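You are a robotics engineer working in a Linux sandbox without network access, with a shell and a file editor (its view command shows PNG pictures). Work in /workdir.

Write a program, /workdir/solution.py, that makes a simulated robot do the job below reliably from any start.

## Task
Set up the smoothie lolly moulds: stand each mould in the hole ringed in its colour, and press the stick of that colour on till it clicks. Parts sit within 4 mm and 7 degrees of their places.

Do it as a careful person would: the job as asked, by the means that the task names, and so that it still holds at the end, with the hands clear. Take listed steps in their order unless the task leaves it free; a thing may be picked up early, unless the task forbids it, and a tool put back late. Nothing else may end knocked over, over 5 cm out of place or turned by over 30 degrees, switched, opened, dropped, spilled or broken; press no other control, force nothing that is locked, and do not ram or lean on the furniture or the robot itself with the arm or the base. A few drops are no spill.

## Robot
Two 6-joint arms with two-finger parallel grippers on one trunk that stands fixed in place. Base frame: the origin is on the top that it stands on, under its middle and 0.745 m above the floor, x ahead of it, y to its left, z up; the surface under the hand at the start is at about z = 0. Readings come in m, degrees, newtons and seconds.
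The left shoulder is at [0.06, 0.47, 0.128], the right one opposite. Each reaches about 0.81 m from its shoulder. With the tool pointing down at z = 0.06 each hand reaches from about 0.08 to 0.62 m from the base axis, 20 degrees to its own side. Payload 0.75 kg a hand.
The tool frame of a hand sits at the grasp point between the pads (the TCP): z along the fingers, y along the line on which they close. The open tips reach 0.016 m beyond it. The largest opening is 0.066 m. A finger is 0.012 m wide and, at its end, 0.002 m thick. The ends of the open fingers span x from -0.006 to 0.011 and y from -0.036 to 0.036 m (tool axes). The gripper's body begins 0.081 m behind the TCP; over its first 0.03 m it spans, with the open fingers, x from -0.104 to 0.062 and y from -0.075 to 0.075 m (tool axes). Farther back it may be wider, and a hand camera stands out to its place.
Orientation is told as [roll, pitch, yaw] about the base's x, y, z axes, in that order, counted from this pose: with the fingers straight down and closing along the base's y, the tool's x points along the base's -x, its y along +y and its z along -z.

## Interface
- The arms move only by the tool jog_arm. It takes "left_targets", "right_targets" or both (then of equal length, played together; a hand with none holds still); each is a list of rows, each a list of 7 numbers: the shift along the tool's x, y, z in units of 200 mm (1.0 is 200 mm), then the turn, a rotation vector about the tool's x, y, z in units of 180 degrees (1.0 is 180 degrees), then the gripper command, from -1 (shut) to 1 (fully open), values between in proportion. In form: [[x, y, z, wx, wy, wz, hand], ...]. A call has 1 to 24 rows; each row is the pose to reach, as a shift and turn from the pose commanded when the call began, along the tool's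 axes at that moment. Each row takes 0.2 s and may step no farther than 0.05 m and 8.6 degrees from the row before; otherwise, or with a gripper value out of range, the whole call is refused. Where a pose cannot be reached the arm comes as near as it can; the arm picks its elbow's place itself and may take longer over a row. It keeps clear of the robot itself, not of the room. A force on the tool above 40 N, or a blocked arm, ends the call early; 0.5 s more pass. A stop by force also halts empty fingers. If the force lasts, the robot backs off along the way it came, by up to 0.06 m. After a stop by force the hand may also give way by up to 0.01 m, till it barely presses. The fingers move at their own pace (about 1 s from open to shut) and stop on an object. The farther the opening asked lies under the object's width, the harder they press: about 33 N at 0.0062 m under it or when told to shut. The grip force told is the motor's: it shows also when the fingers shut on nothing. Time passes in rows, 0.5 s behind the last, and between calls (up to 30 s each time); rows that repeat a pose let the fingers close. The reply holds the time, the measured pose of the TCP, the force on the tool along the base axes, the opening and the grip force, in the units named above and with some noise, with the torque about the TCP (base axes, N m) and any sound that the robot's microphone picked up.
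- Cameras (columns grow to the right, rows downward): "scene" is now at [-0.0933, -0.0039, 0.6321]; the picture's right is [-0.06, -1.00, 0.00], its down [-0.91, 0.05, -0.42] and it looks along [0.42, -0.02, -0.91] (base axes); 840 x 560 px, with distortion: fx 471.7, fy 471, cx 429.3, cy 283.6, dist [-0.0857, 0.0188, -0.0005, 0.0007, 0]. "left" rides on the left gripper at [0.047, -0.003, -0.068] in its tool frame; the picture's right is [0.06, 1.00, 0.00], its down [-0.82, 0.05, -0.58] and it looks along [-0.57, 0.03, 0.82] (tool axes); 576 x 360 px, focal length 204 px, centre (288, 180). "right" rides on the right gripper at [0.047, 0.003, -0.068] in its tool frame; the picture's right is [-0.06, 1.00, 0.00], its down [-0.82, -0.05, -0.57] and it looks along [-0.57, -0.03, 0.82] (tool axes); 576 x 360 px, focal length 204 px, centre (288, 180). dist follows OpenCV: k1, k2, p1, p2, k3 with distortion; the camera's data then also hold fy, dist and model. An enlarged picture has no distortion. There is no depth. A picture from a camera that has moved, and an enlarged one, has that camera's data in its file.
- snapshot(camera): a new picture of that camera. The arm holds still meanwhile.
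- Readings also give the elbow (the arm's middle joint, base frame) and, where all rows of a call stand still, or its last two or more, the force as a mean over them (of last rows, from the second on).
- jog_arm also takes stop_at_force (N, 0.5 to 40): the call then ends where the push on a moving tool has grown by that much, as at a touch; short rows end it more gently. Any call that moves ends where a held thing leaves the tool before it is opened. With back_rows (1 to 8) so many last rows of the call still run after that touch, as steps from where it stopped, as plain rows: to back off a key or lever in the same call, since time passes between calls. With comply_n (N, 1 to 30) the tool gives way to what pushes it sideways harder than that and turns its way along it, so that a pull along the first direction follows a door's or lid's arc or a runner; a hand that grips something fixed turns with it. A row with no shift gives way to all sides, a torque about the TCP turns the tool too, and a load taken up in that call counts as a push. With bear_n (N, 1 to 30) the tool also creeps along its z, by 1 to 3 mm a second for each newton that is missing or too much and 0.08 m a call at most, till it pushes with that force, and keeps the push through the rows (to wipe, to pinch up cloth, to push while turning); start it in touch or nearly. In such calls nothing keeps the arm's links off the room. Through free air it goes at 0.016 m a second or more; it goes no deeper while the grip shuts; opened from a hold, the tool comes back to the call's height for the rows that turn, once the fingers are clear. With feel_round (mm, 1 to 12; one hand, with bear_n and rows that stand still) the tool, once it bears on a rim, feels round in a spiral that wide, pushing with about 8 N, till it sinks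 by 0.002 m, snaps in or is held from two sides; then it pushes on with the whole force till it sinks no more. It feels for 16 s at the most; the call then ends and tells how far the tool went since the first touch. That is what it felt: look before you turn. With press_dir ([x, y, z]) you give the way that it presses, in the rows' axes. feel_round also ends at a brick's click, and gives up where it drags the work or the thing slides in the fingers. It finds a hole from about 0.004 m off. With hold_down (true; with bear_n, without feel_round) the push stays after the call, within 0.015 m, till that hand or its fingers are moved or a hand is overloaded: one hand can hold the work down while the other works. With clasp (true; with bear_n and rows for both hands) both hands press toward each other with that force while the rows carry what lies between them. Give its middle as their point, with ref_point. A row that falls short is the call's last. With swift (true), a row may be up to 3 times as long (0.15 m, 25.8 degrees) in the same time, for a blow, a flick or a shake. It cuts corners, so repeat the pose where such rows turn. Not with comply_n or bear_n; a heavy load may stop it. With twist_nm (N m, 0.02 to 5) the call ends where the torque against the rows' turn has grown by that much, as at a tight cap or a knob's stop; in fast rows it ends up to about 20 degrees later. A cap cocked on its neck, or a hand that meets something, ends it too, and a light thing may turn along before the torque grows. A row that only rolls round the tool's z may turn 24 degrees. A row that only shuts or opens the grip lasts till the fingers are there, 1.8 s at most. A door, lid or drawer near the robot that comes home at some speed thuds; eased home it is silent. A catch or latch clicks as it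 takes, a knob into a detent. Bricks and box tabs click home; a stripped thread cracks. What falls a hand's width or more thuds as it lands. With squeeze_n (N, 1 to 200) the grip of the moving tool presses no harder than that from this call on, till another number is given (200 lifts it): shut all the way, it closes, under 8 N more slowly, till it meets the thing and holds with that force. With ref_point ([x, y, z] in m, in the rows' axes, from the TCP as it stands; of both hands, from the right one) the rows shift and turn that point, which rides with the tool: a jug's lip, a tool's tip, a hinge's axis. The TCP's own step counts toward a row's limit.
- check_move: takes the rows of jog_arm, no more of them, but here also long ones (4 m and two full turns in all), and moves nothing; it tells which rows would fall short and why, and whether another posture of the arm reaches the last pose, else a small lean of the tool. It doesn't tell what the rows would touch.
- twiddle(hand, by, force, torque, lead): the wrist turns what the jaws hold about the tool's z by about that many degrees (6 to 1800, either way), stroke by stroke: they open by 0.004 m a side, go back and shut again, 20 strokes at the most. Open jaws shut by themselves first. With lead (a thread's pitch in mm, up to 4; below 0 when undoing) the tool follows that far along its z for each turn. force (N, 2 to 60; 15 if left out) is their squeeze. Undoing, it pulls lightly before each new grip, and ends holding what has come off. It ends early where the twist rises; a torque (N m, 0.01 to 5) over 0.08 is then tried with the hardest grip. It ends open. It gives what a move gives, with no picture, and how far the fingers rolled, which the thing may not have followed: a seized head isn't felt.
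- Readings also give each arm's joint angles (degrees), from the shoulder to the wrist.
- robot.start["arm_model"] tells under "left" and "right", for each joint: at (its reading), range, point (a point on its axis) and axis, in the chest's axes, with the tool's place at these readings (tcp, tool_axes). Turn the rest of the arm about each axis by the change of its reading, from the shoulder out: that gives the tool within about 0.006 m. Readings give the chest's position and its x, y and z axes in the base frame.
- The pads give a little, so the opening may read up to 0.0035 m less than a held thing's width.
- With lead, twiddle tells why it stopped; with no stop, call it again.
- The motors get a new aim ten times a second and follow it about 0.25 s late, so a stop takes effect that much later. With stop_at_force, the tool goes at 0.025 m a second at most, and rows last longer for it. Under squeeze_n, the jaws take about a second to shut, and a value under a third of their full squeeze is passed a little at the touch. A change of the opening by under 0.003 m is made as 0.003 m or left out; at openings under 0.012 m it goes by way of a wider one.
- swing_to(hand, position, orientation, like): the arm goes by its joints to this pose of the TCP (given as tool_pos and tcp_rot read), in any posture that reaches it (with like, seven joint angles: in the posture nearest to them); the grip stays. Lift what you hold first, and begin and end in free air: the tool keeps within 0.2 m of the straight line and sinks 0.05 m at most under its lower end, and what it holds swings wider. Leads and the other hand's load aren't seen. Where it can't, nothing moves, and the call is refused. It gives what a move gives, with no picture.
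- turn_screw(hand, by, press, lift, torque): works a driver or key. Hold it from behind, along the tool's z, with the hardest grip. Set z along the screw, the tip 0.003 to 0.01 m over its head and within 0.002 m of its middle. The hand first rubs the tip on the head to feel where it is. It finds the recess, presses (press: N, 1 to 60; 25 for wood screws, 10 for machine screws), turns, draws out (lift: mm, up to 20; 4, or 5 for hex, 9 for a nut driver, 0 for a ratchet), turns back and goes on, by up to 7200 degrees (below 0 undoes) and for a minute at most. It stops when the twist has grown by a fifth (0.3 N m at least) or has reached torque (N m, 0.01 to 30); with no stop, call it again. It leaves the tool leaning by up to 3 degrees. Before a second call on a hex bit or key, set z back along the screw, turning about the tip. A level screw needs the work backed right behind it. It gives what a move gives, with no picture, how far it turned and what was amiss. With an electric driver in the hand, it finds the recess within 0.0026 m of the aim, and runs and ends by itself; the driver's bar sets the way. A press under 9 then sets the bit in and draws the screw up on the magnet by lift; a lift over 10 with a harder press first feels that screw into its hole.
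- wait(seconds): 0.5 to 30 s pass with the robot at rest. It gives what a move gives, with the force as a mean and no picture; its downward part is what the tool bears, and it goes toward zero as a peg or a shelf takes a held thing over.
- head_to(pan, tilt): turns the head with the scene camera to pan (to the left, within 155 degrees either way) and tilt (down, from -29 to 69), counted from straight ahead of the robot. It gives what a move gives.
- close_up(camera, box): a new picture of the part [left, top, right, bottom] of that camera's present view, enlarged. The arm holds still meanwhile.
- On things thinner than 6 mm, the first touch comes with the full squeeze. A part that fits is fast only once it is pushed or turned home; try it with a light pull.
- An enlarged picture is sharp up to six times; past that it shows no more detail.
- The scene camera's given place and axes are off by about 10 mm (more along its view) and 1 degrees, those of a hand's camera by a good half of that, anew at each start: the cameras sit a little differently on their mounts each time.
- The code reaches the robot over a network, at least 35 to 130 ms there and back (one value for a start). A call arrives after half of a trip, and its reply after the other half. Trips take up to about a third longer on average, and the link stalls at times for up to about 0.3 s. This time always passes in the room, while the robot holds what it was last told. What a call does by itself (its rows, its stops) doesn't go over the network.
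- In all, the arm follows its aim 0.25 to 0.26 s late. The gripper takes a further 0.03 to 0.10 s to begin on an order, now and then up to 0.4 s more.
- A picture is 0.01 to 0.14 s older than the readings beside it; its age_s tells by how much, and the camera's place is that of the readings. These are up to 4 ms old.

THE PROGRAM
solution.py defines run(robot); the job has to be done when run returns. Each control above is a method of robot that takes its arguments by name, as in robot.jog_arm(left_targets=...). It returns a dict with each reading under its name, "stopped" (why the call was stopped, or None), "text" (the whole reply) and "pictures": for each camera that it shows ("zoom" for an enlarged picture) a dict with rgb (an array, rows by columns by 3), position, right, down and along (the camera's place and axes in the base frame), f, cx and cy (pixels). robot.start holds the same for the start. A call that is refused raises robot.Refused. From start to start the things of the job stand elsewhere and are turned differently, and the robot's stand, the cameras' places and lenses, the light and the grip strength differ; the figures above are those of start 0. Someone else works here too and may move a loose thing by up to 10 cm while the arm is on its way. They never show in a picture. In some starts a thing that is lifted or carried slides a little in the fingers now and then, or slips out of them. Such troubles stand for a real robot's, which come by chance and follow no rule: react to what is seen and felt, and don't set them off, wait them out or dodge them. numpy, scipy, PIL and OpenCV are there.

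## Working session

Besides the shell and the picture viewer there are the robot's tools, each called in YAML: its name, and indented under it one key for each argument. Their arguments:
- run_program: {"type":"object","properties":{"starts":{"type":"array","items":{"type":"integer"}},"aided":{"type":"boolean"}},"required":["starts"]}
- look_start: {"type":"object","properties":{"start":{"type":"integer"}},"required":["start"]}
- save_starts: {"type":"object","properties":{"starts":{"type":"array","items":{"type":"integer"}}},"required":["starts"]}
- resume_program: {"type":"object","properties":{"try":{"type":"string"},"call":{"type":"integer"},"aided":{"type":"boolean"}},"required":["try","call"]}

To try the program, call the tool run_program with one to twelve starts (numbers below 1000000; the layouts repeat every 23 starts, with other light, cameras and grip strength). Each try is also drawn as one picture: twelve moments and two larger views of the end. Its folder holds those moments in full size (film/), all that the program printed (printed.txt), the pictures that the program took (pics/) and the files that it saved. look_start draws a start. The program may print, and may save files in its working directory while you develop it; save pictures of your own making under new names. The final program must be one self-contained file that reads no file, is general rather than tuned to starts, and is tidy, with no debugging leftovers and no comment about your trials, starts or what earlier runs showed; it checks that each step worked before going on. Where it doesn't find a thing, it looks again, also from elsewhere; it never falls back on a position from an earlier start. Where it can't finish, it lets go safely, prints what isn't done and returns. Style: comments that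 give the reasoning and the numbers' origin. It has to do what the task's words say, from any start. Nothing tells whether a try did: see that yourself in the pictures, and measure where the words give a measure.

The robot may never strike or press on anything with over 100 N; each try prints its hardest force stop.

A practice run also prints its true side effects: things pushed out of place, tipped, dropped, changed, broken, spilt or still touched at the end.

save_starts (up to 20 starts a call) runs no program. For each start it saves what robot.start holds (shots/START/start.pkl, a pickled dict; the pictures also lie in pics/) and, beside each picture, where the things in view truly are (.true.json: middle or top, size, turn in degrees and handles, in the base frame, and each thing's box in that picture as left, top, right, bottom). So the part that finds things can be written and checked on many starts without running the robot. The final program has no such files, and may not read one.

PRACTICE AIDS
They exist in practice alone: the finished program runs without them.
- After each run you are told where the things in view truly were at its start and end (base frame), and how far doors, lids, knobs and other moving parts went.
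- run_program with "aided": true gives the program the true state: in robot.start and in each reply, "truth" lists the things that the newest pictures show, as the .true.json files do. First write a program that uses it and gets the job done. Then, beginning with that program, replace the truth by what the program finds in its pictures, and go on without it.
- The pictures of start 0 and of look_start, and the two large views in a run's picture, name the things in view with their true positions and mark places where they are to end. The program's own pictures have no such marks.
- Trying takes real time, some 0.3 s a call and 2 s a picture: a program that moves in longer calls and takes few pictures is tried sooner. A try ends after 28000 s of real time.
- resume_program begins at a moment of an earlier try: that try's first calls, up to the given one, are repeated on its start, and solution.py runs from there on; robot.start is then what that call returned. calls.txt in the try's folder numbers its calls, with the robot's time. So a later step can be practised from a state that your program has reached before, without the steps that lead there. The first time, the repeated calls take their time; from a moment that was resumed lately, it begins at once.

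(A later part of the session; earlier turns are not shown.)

View /workdir/dev/m0.png

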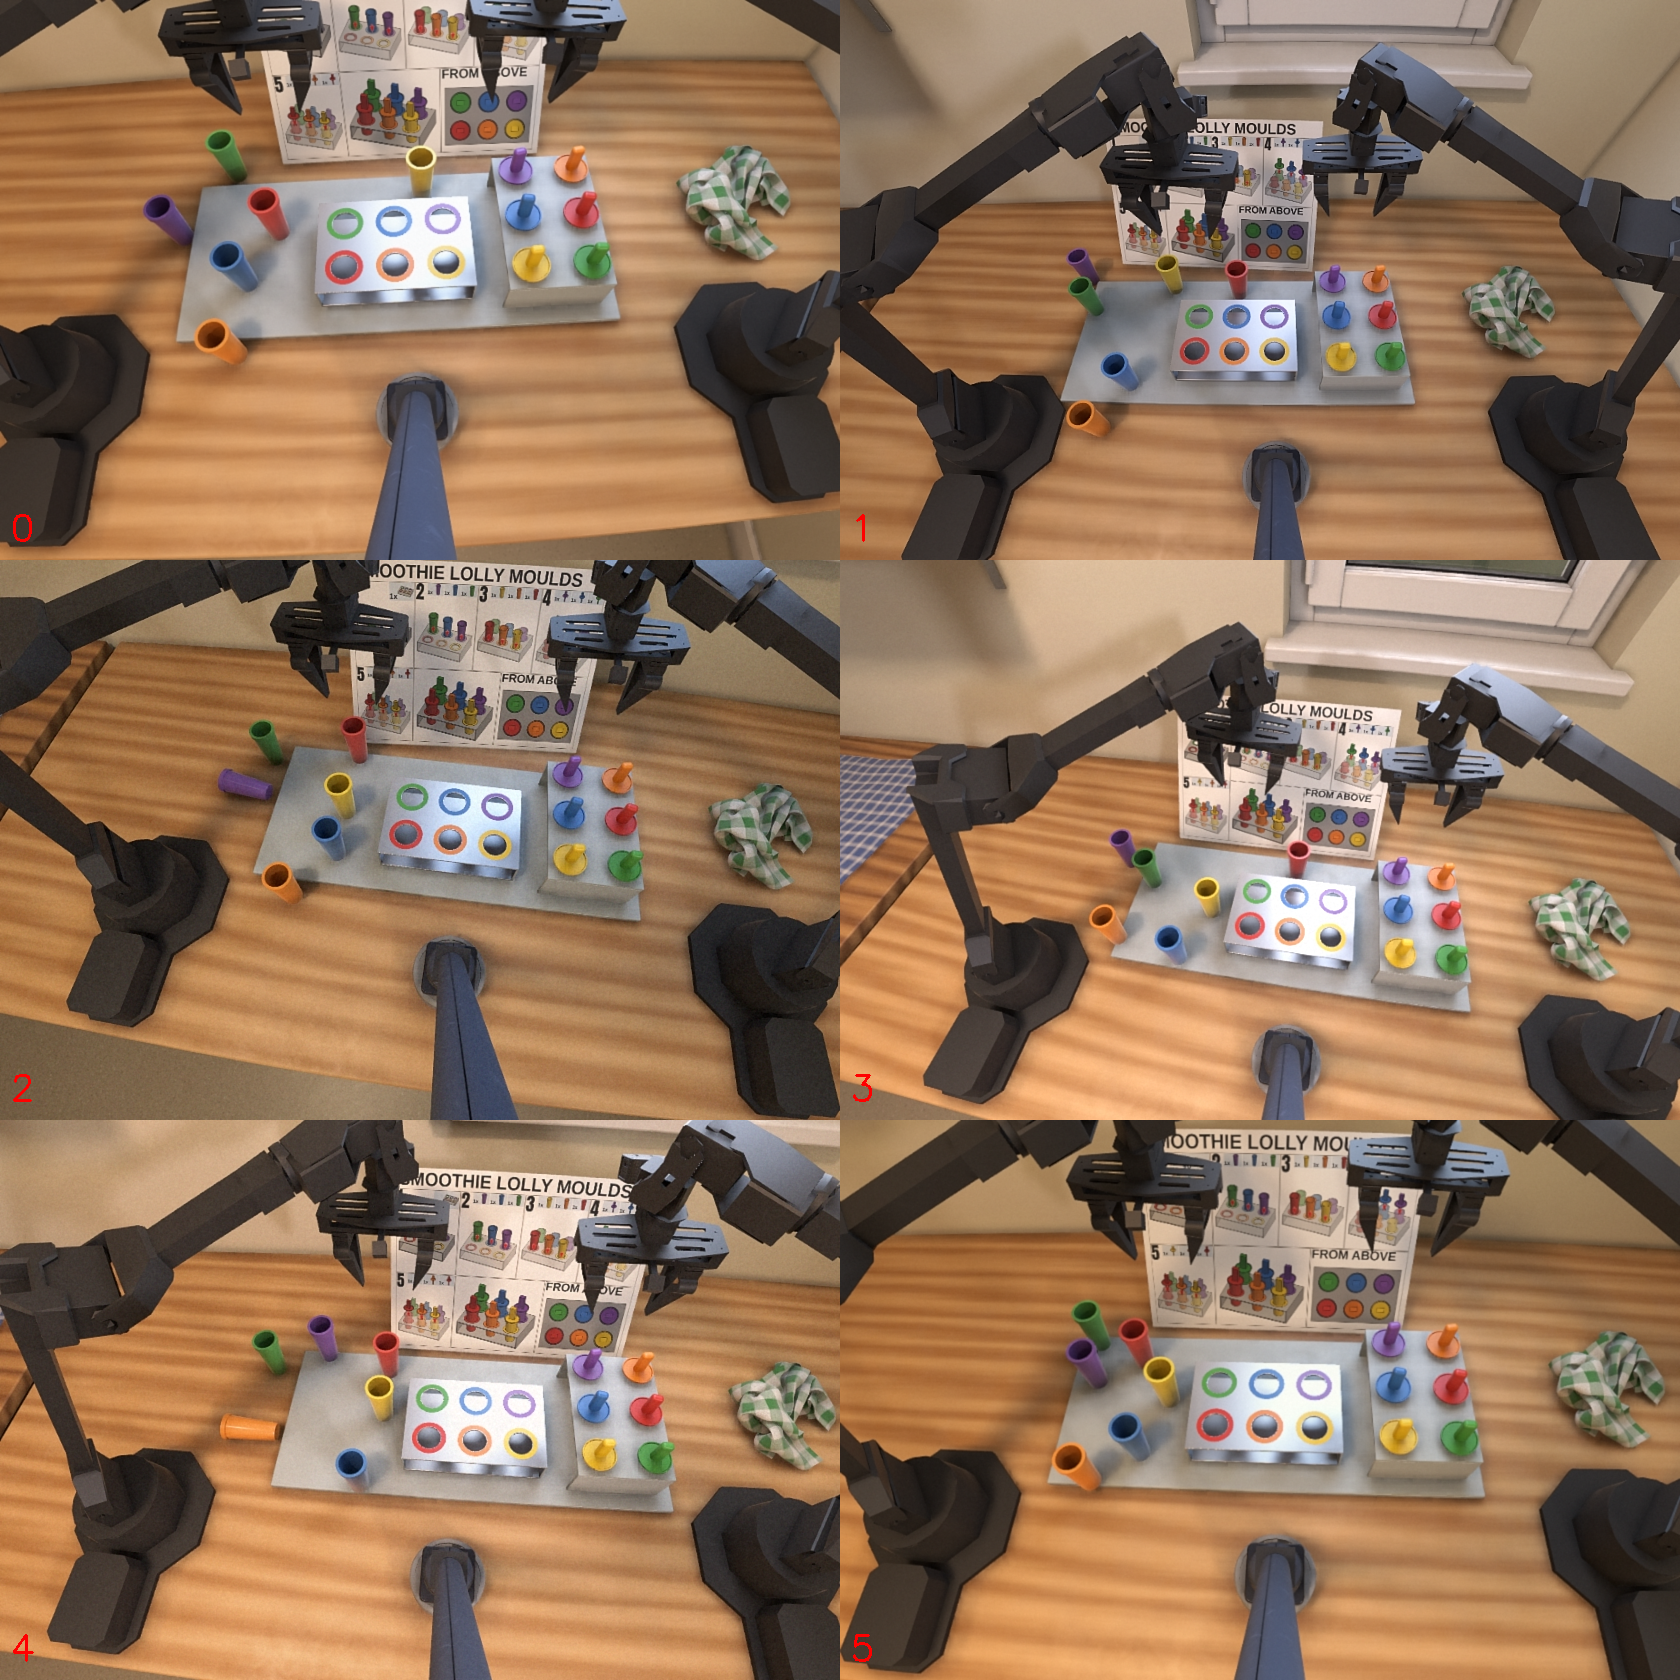

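View /workdir/dev/m1.png

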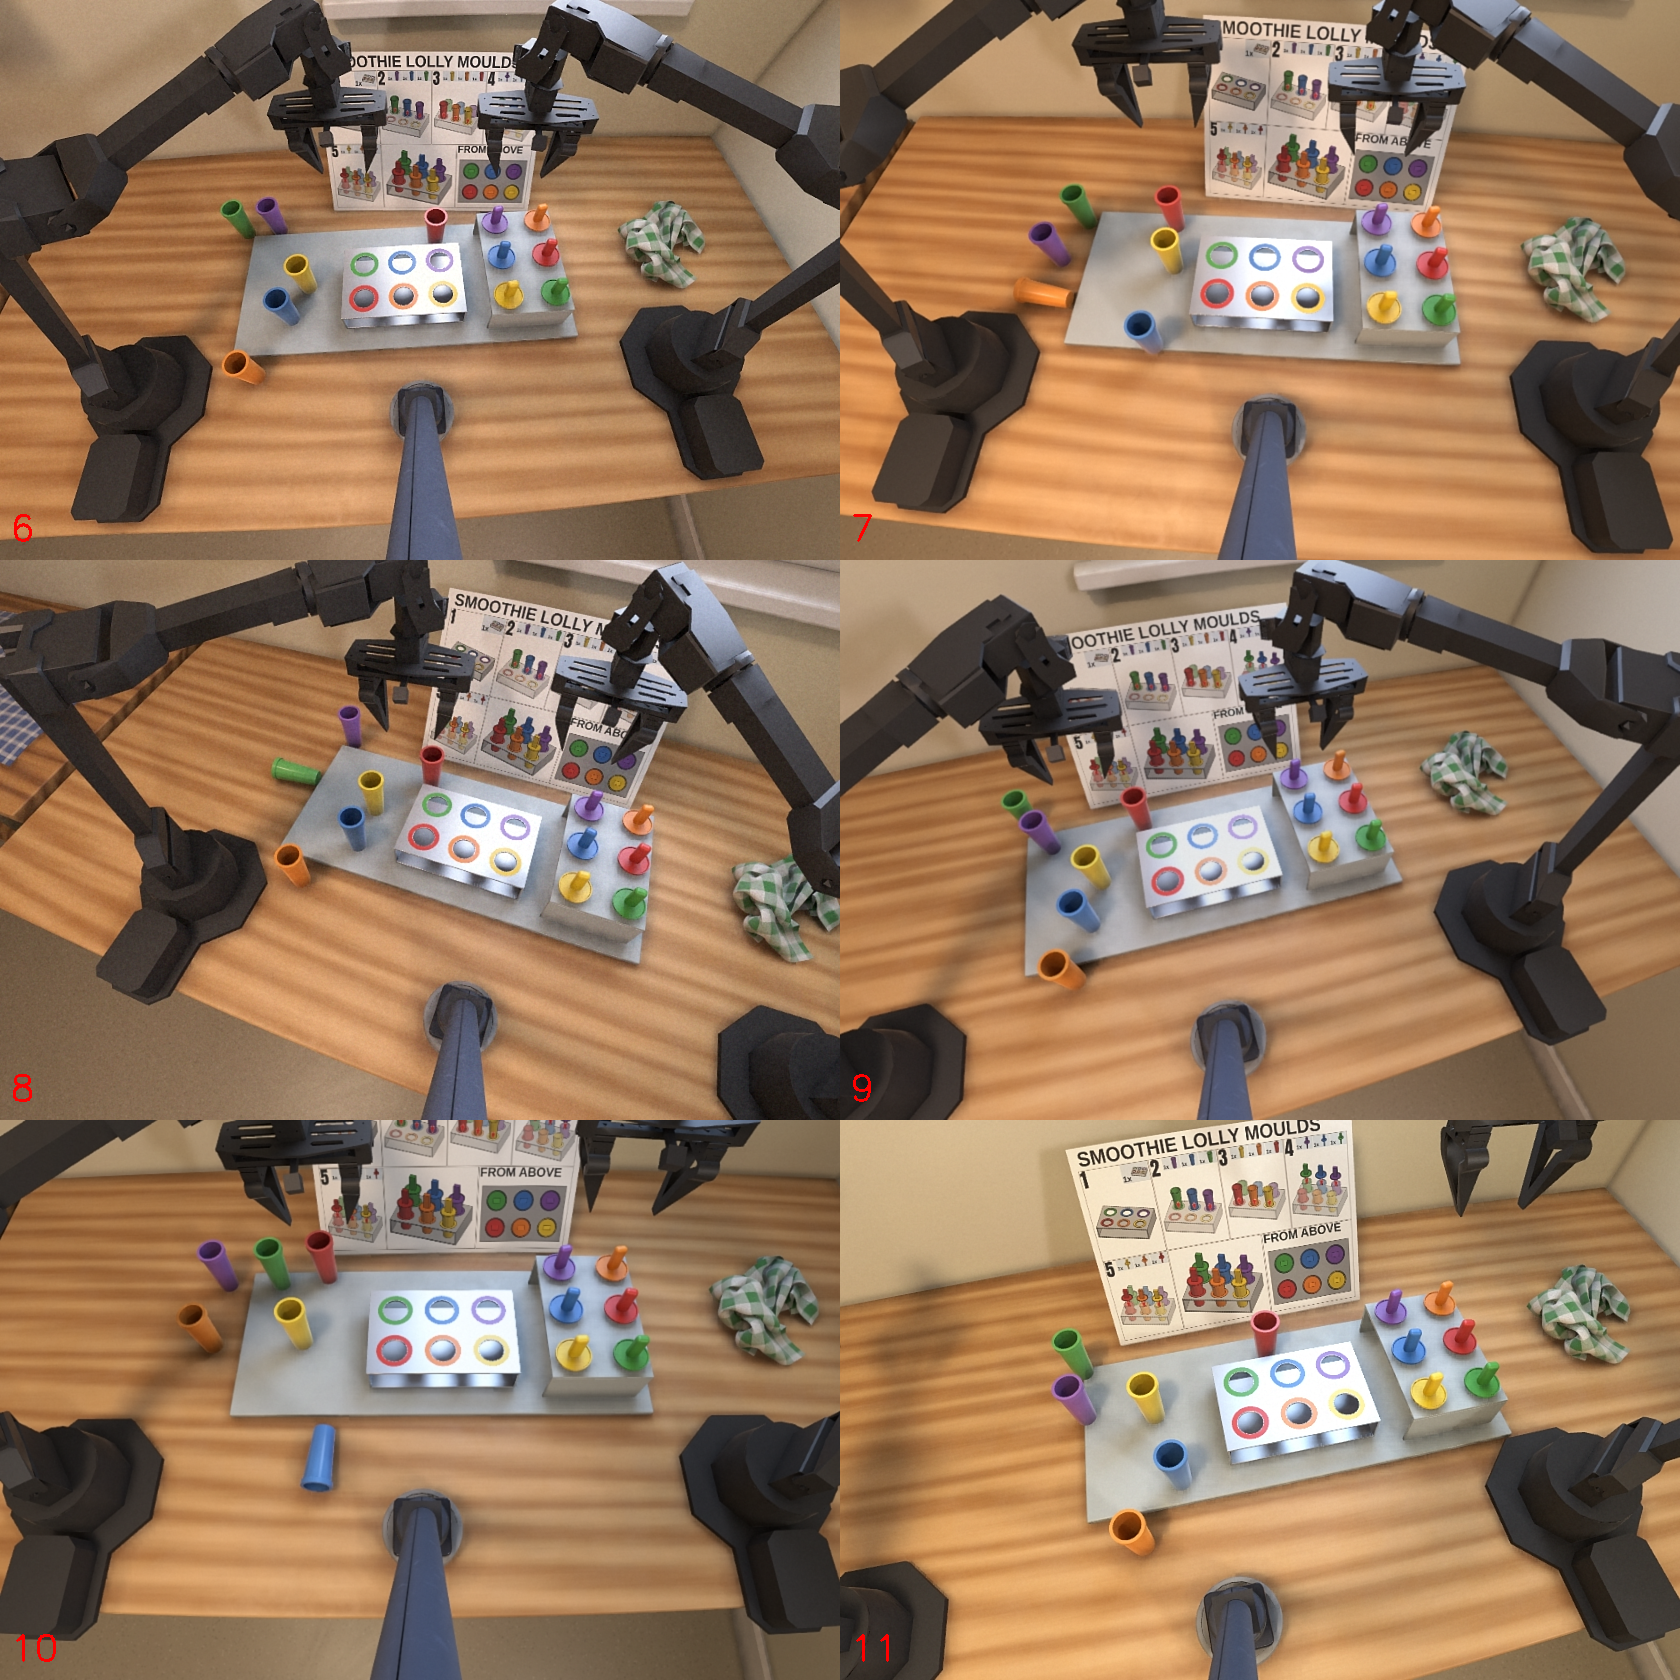

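View /workdir/dev/m2.png

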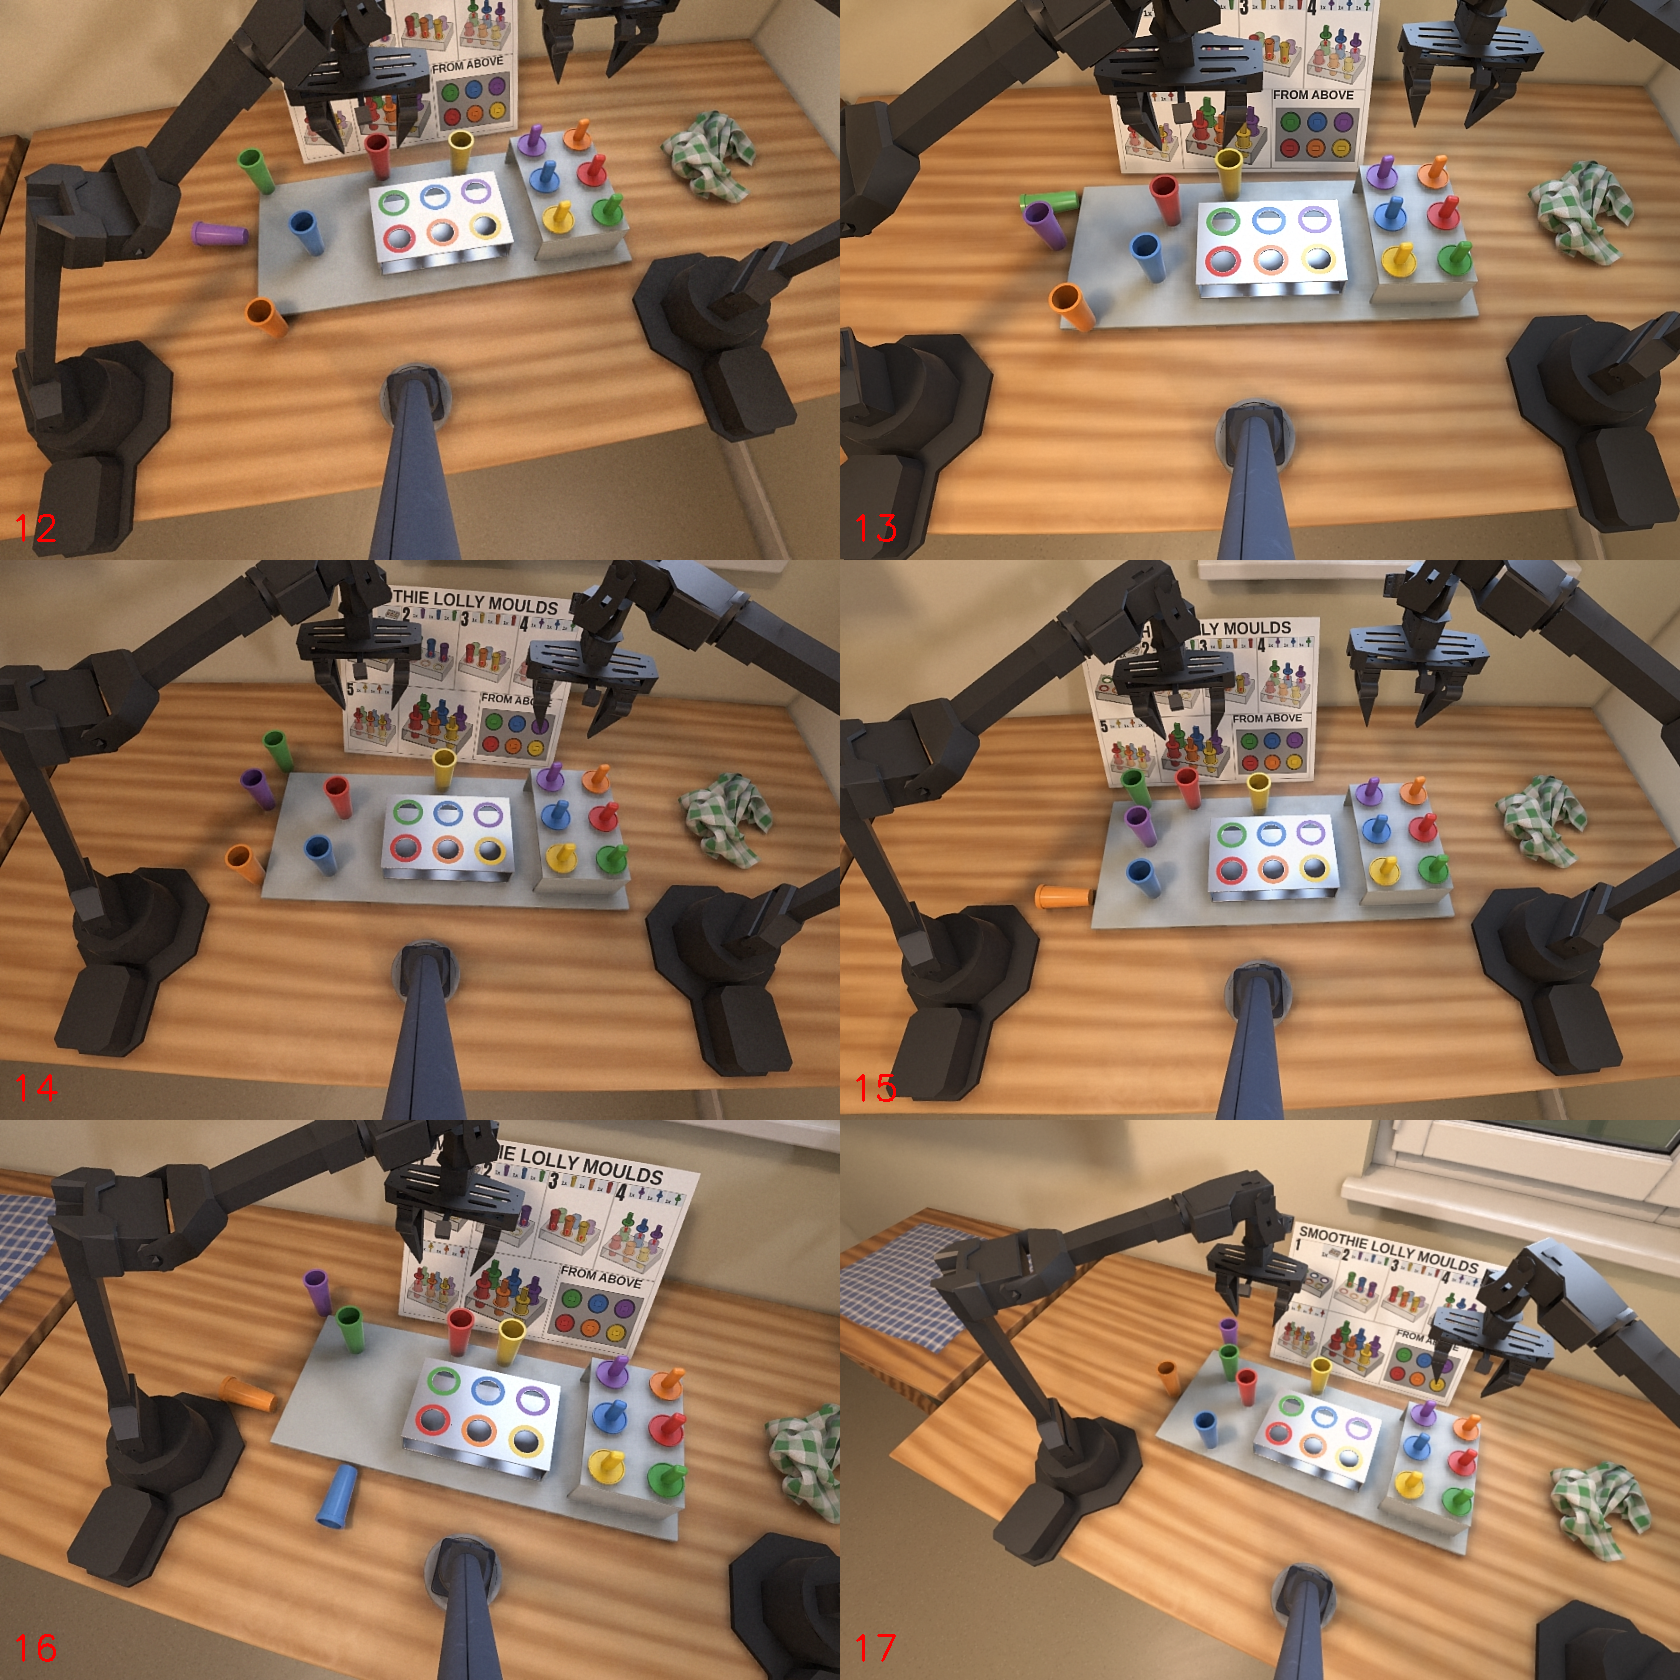

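View /workdir/dev/m3.png

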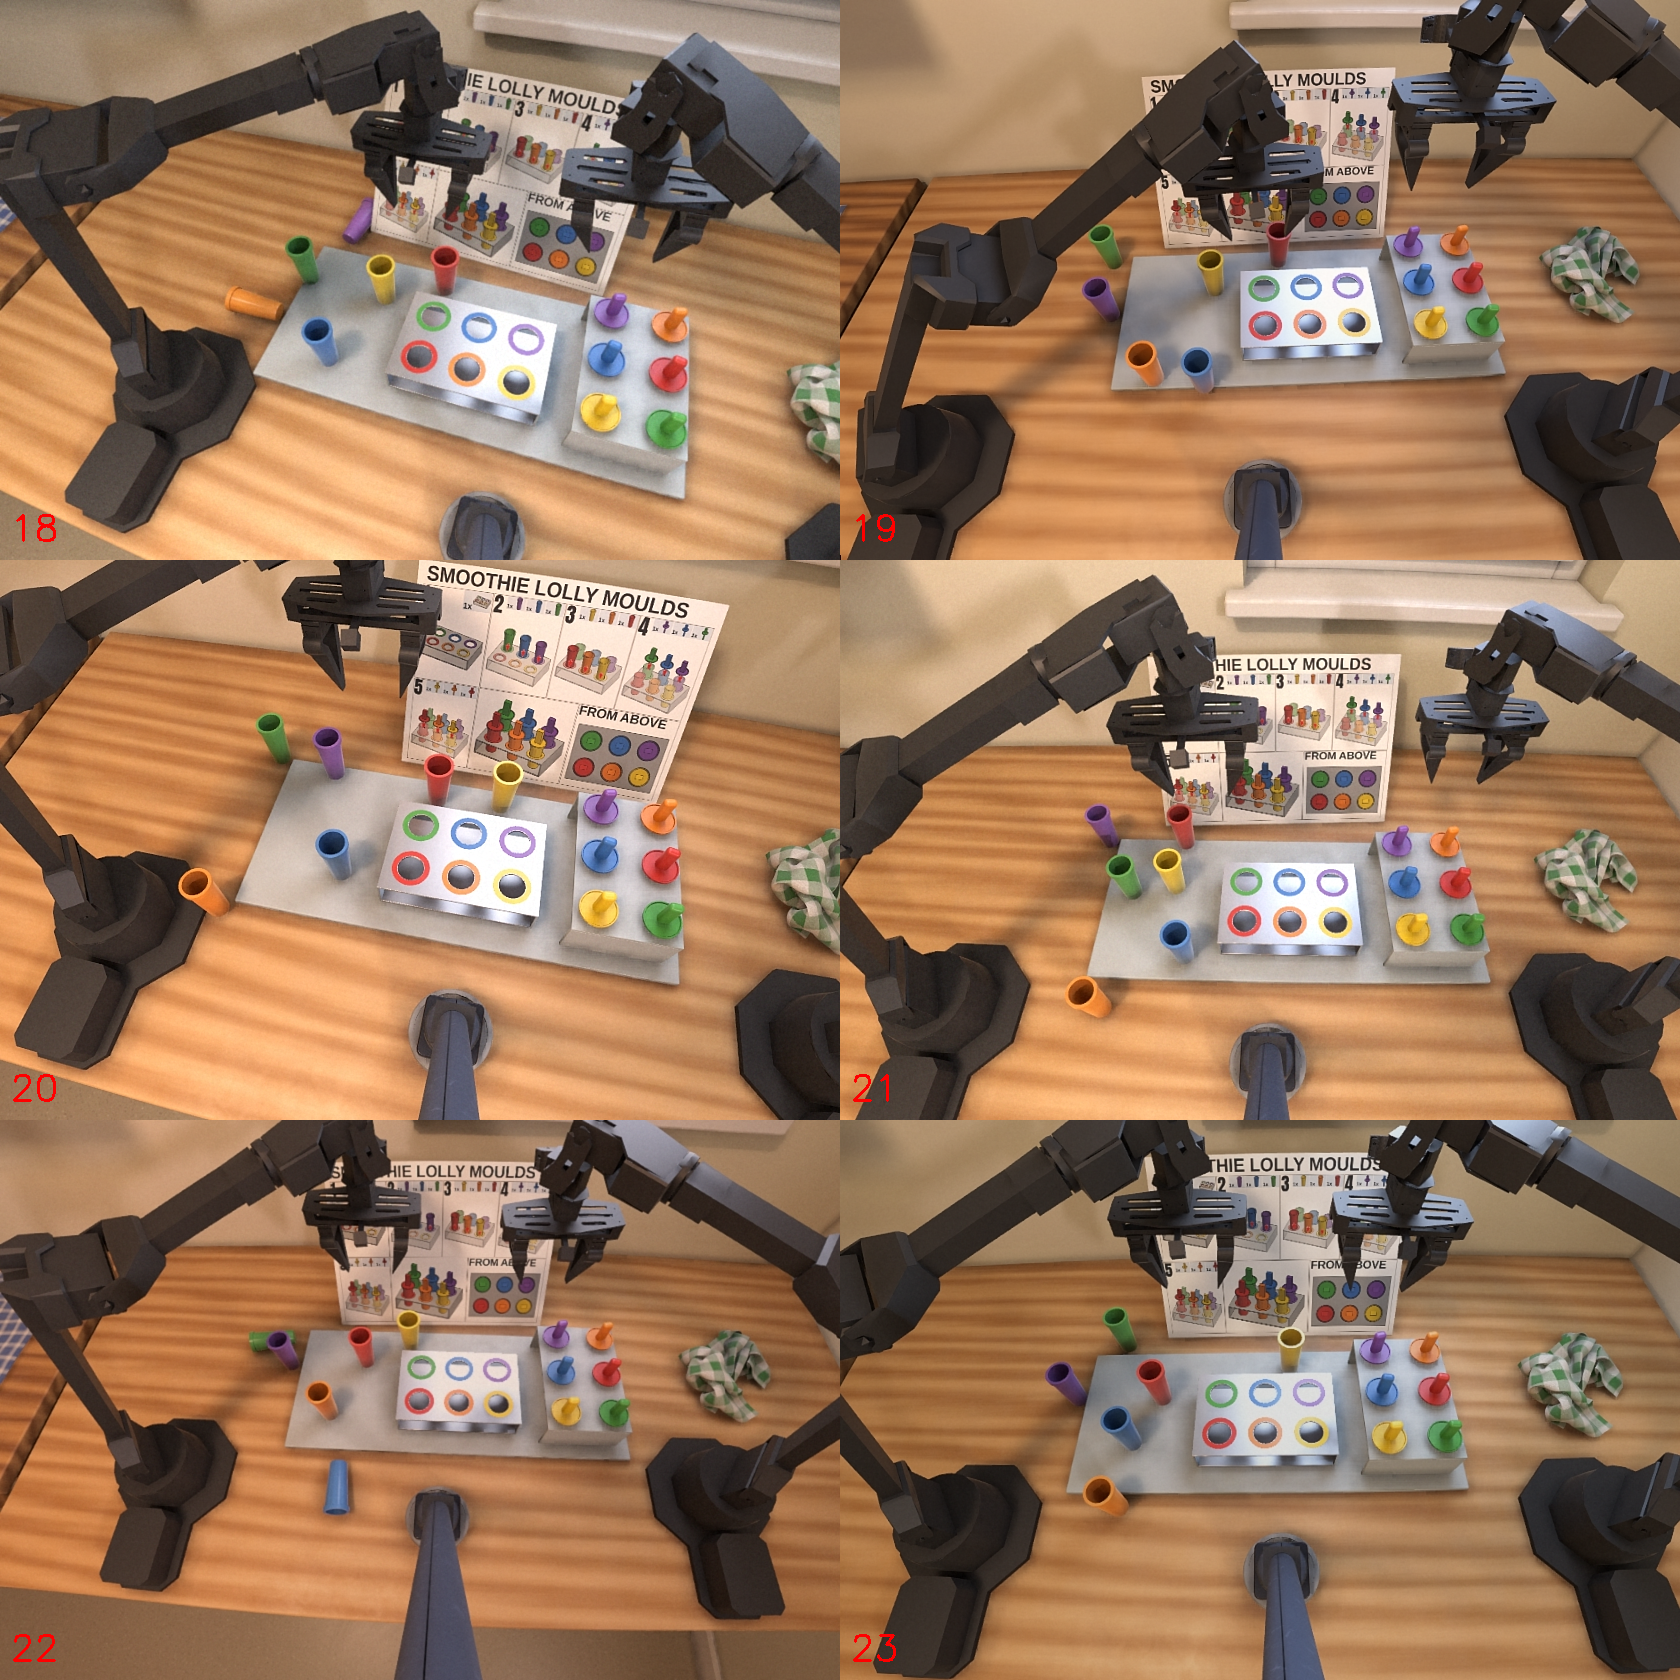

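```bash
cd /workdir; cat > solution.py <<'E'
import numpy as np, pickle, os
from scipy.spatial.transform import Rotation as Rot
R0=np.diag([-1.,1,-1])
LOG=[]
def pose(r,h):
    return np.array(r[h+'_tool_pos']), Rot.from_euler('xyz',r[h+'_tcp_rot'],degrees=True).as_matrix()@R0
def run(robot):
    print(os.getcwd(), os.listdir('.'), os.path.exists('/workdir/dev'))
    print([a for a in dir(robot) if not a.startswith('_')])
    st=robot.start
    last=[st]
    def rec(name,r):
        LOG.append((name,r)); last[0]=r if 'left_tool_pos' in r else last[0]
        return r
    def go(h,p,R,g=1,step=0.03):
        p0,Ra=pose(last[0],h)
        d=Ra.T@(np.array(p)-p0); w=Rot.from_matrix(Ra.T@R).as_rotvec()
        n=int(max(1,np.ceil(np.linalg.norm(d)/step),np.ceil(np.degrees(np.linalg.norm(w))/8)))
        rows=[list(d*(i/n)/0.2)+list(w*(i/n)/np.pi)+[g] for i in range(1,n+1)]
        rows+= [rows[-1]]
        r=rec('jog',robot.jog_arm(**{h+'_targets':rows}))
        print('go',p,'->',r[h+'_tool_pos'],r[h+'_tcp_rot'],r[h+'_wrist_force'],r['clock'],list(r.get('pictures',{})))
        return r
    r=rec('cu',robot.close_up(camera='scene',box=[440,270,630,420]))
    print(r['text'], r.keys())
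    r=rec('cu',robot.close_up(camera='scene',box=[520,160,690,290]))
    r=rec('cu',robot.close_up(camera='scene',box=[390,220,560,330]))
    r=rec('cu',robot.close_up(camera='scene',box=[200,220,360,330]))
    r=go('left',[0.2,0.3,0.24],R0); print(r['text'])
    go('right',[0.2,-0.3,0.24],R0)
    r=rec('snap',robot.snapshot(camera='scene'))
    r=rec('cu',robot.close_up(camera='scene',box=[340,0,610,200]))
    go('left',[0.2,0.02,0.15],R0)
    r=rec('snap',robot.snapshot(camera='left'))
    r=rec('cu',robot.close_up(camera='left',box=[144,0,432,180]))
    go('left',[0.2,0.02,0.15],R0,-1)
    rec('wait',robot.wait(seconds=1))
    r=rec('snap',robot.snapshot(camera='left'))
    r=rec('cu',robot.close_up(camera='left',box=[216,90,360,180]))
    go('left',[0.2,0.02,0.24],R0,1)
    go('left',[0.2,0.3,0.24],R0,1)
    go('right',[0.17,-0.155,0.17],R0)
    r=rec('snap',robot.snapshot(camera='right'))
    r=rec('cu',robot.close_up(camera='right',box=[192,40,384,160]))
    pickle.dump(LOG,open('log.pkl','wb'))
E
```

```text
(no output)
```

run_program:
  starts: [2]
  aided: true

```text
start 2: the program ran to its end; ended at 17 s after 20 calls; force stops 0; side effects: none; picture: runs/003_start2/film.png
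truly, at the start (base frame, m): red lolly mould middle [0.363, 0.202, 0.055], turned -7.0 degrees; orange lolly mould middle [0.091, 0.256, 0.043], turned -131.0 degrees; yellow lolly mould middle [0.246, 0.2, 0.055], turned -90.0 degrees; green lolly mould middle [0.347, 0.361, 0.043], turned -93.0 degrees; blue lolly mould middle [0.168, 0.2, 0.055], turned -90.0 degrees; purple lolly mould middle [0.273, 0.389, 0.018], turned 168.0 degrees; red lolly stick middle [0.246, -0.235, 0.076], turned -102.0 degrees; orange lolly stick middle [0.321, -0.235, 0.076], turned -79.0 degrees; yellow lolly stick middle [0.171, -0.155, 0.076], turned -86.0 degrees; green lolly stick middle [0.171, -0.235, 0.076], turned -93.0 degrees; blue lolly stick middle [0.246, -0.155, 0.076], turned -100.0 degrees; purple lolly stick middle [0.321, -0.155, 0.076], turned -77.0 degrees; lolly stand middle [0.226, 0.02, 0.037], turned -90.0 degrees; grey drying board middle [0.246, 0.02, 0.039], turned -90.0 degrees; lolly leaflet middle [0.516, 0.018, 0.133], turned -86.0 degrees; green towel middle [0.311, -0.518, 0.021], its own corners [[0.351, -0.607, 0.001], [0.276, -0.605, 0.004], [0.221, -0.576, 0.003], [0.349, -0.442, 0.002]], 21% lying open
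truly, at the end (base frame, m): red lolly mould middle [0.363, 0.202, 0.055], turned -7.0 degrees; orange lolly mould middle [0.091, 0.256, 0.043], turned -131.0 degrees; yellow lolly mould middle [0.246, 0.2, 0.055], turned -90.0 degrees; green lolly mould middle [0.347, 0.361, 0.043], turned -93.0 degrees; blue lolly mould middle [0.168, 0.2, 0.055], turned -90.0 degrees; purple lolly mould middle [0.273, 0.389, 0.018], turned 168.0 degrees; red lolly stick middle [0.246, -0.235, 0.076], turned -102.0 degrees; orange lolly stick middle [0.321, -0.235, 0.076], turned -79.0 degrees; yellow lolly stick middle [0.171, -0.155, 0.076], turned -86.0 degrees; green lolly stick middle [0.171, -0.235, 0.076], turned -93.0 degrees; blue lolly stick middle [0.246, -0.155, 0.076], turned -100.0 degrees; purple lolly stick middle [0.321, -0.155, 0.076], turned -77.0 degrees; lolly stand middle [0.226, 0.02, 0.037], turned -90.0 degrees; grey drying board middle [0.246, 0.02, 0.039], turned -90.0 degrees; lolly leaflet middle [0.516, 0.018, 0.133], turned -86.0 degrees; green towel middle [0.311, -0.518, 0.021], its own corners [[0.351, -0.607, 0.001], [0.276, -0.605, 0.004], [0.221, -0.576, 0.003], [0.349, -0.442, 0.002]], 21% lying open
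/workdir/runs/003_start2 ['.link', 'solution.py', 'printed.txt', 'pics'] True
['Refused', 'start']
3.65 times; it has an f, cx and cy of its own dict_keys(['stopped', 'text', '3.65 times; it has an f, cx and cy of its own', 'truth', 'pictures'])
go [0.2, 0.3, 0.24] -> [0.2024, 0.2985, 0.2398] [-0.2, -0.1, 0.2] [5.6, -7.0, 3.7] 2.2 []
clock: 2.2
left_tool_pos: [0.2024, 0.2985, 0.2398]
left_tcp_rot: [-0.2, -0.1, 0.2]
left_wrist_force: [5.6, -7.0, 3.7]
left_torque: [-0.18, -0.26, -0.03]
left_width: 0.0659
left_finger_force: 0.1
left_joint angles: [50.2, -25.9, 0.0, 112.9, 0.1, 92.8, 50.4]
left_elbow: [0.0102, 0.5298, 0.424]
right_tool_pos: [0.3256, -0.1364, 0.2375]
right_tcp_rot: [-0.5, 0.4, 0.2]
right_wrist_force: [3.6, 3.8, 3.9]
right_torque: [-0.23, 0.12, -0.05]
right_width: 0.0659
right_finger_force: 0.1
right_joint angles: [51.5, 14.0, 0.0, 69.7, 0.0, 97.0, 51.2]
right_elbow: [0.1409, -0.3681, 0.4049]
left joints allow a turn about the tool's z of: [220.0, -120.0]
chest position: [0.0, 0.0, 0.128]
chest axes: [[1.0, 0.0, 0.0], [0.0, 1.0, 0.0], [0.0, 0.0, 1.0]]
head pan, tilt: [8.2, 63.7]
go [0.2, -0.3, 0.24] -> [0.2019, -0.2994, 0.2397] [0.2, -0.2, 0.3] [5.2, 6.1, 2.8] 4.4 []
go [0.2, 0.02, 0.15] -> [0.1982, 0.0229, 0.1488] [0.5, 0.0, -0.3] [-4.2, 13.7, -3.9] 7.3 []
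go [0.2, 0.02, 0.15] -> [0.2001, 0.0198, 0.149] [0.1, -0.1, 0.1] [-3.7, 12.8, -4.1] 8.9 []
go [0.2, 0.02, 0.24] -> [0.2008, 0.0206, 0.24] [-0.1, -0.3, 0.3] [-5.0, 15.8, -9.0] 12.1 []
go [0.2, 0.3, 0.24] -> [0.1984, 0.2964, 0.2406] [-0.6, -0.1, -0.3] [4.9, -6.3, 3.3] 14.9 []
go [0.17, -0.155, 0.17] -> [0.1685, -0.1587, 0.1716] [-0.6, 0.0, -0.3] [-2.7, -7.2, -1.3] 16.9 []
```

```bash
cd /workdir/runs/003_start2; ls . pics; cat calls.txt | cut -c1-200 | head -8; cat pics/001*.json | head -c 600; python3 -c "
import cv2,glob
for f in sorted(glob.glob('pics/*.png')): print(f,cv2.imread(f).shape)"
```

```text
.:
calls.txt
film
film.png
log.pkl
pics
printed.txt
solution.py

pics:
000_left.json
000_left.png
000_right.json
000_right.png
000_scene.json
000_scene.png
001_zoom.json
001_zoom.png
002_zoom.json
002_zoom.png
003_zoom.json
003_zoom.png
004_zoom.json
004_zoom.png
007_scene.json
007_scene.png
008_zoom.json
008_zoom.png
010_left.json
010_left.png
011_zoom.json
011_zoom.png
015_left.json
015_left.png
016_zoom.json
016_zoom.png
021_right.json
021_right.png
022_zoom.json
022_zoom.png
1 0.1 s close_up
2 0.1 s close_up
3 0.2 s close_up
4 0.3 s close_up
5 2.2 s jog_arm
6 4.4 s jog_arm
7 4.5 s snapshot
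8 4.5 s close_up
{"position": [-0.0917, 0.0099, 0.6339], "right": [0.143, -0.9897, 0.0], "down": [-0.8871, -0.1281, -0.4435], "along": [0.439, 0.0634, -0.8963], "f": 1520.7, "cx": 23.2, "cy": 50.3, "age_s": 0.039}pics/000_left.png (360, 576, 3)
pics/000_right.png (360, 576, 3)
pics/000_scene.png (560, 840, 3)
pics/001_zoom.png (564, 840, 3)
pics/002_zoom.png (564, 840, 3)
pics/003_zoom.png (564, 840, 3)
pics/004_zoom.png (564, 840, 3)
pics/007_scene.png (560, 840, 3)
pics/008_zoom.png (564, 840, 3)
pics/010_left.png (360, 576, 3)
pics/011_zoom.png (360, 576, 3)
pics/015_left.png (360, 576, 3)
pics/016_zoom.png (360, 576, 3)
pics/021_right.png (360, 576, 3)
pics/022_zoom.png (360, 576, 3)
```

```bash
cd /workdir; cat > dev/tile.py <<'E'
import sys,cv2,numpy as np
# tile.py out cols width files...
out,cols,w=sys.argv[1],int(sys.argv[2]),int(sys.argv[3])
ims=[]
for f in sys.argv[4:]:
    im=cv2.imread(f); im=cv2.resize(im,(w,int(w*im.shape[0]/im.shape[1])),interpolation=cv2.INTER_AREA)
    cv2.putText(im,f.split('/')[-1][:-4],(3,14),0,0.45,(255,255,255),1); ims.append(im)
h=max(i.shape[0] for i in ims)
ims=[np.pad(i,((0,h-i.shape[0]),(0,0),(0,0))) for i in ims]
while len(ims)%cols: ims.append(np.zeros_like(ims[0]))
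cv2.imwrite(out,np.vstack([np.hstack(ims[i:i+cols]) for i in range(0,len(ims),cols)]))
E
cd runs/003_start2/pics; python3 /workdir/dev/tile.py /workdir/dev/t.png 2 700 001_zoom.png 002_zoom.png 003_zoom.png 004_zoom.png;  python3 /workdir/dev/tile.py /workdir/dev/t2.png 2 576 010_left.png 011_zoom.png 015_left.png 016_zoom.png 021_right.png 022_zoom.png
```

```text
(no output)
```

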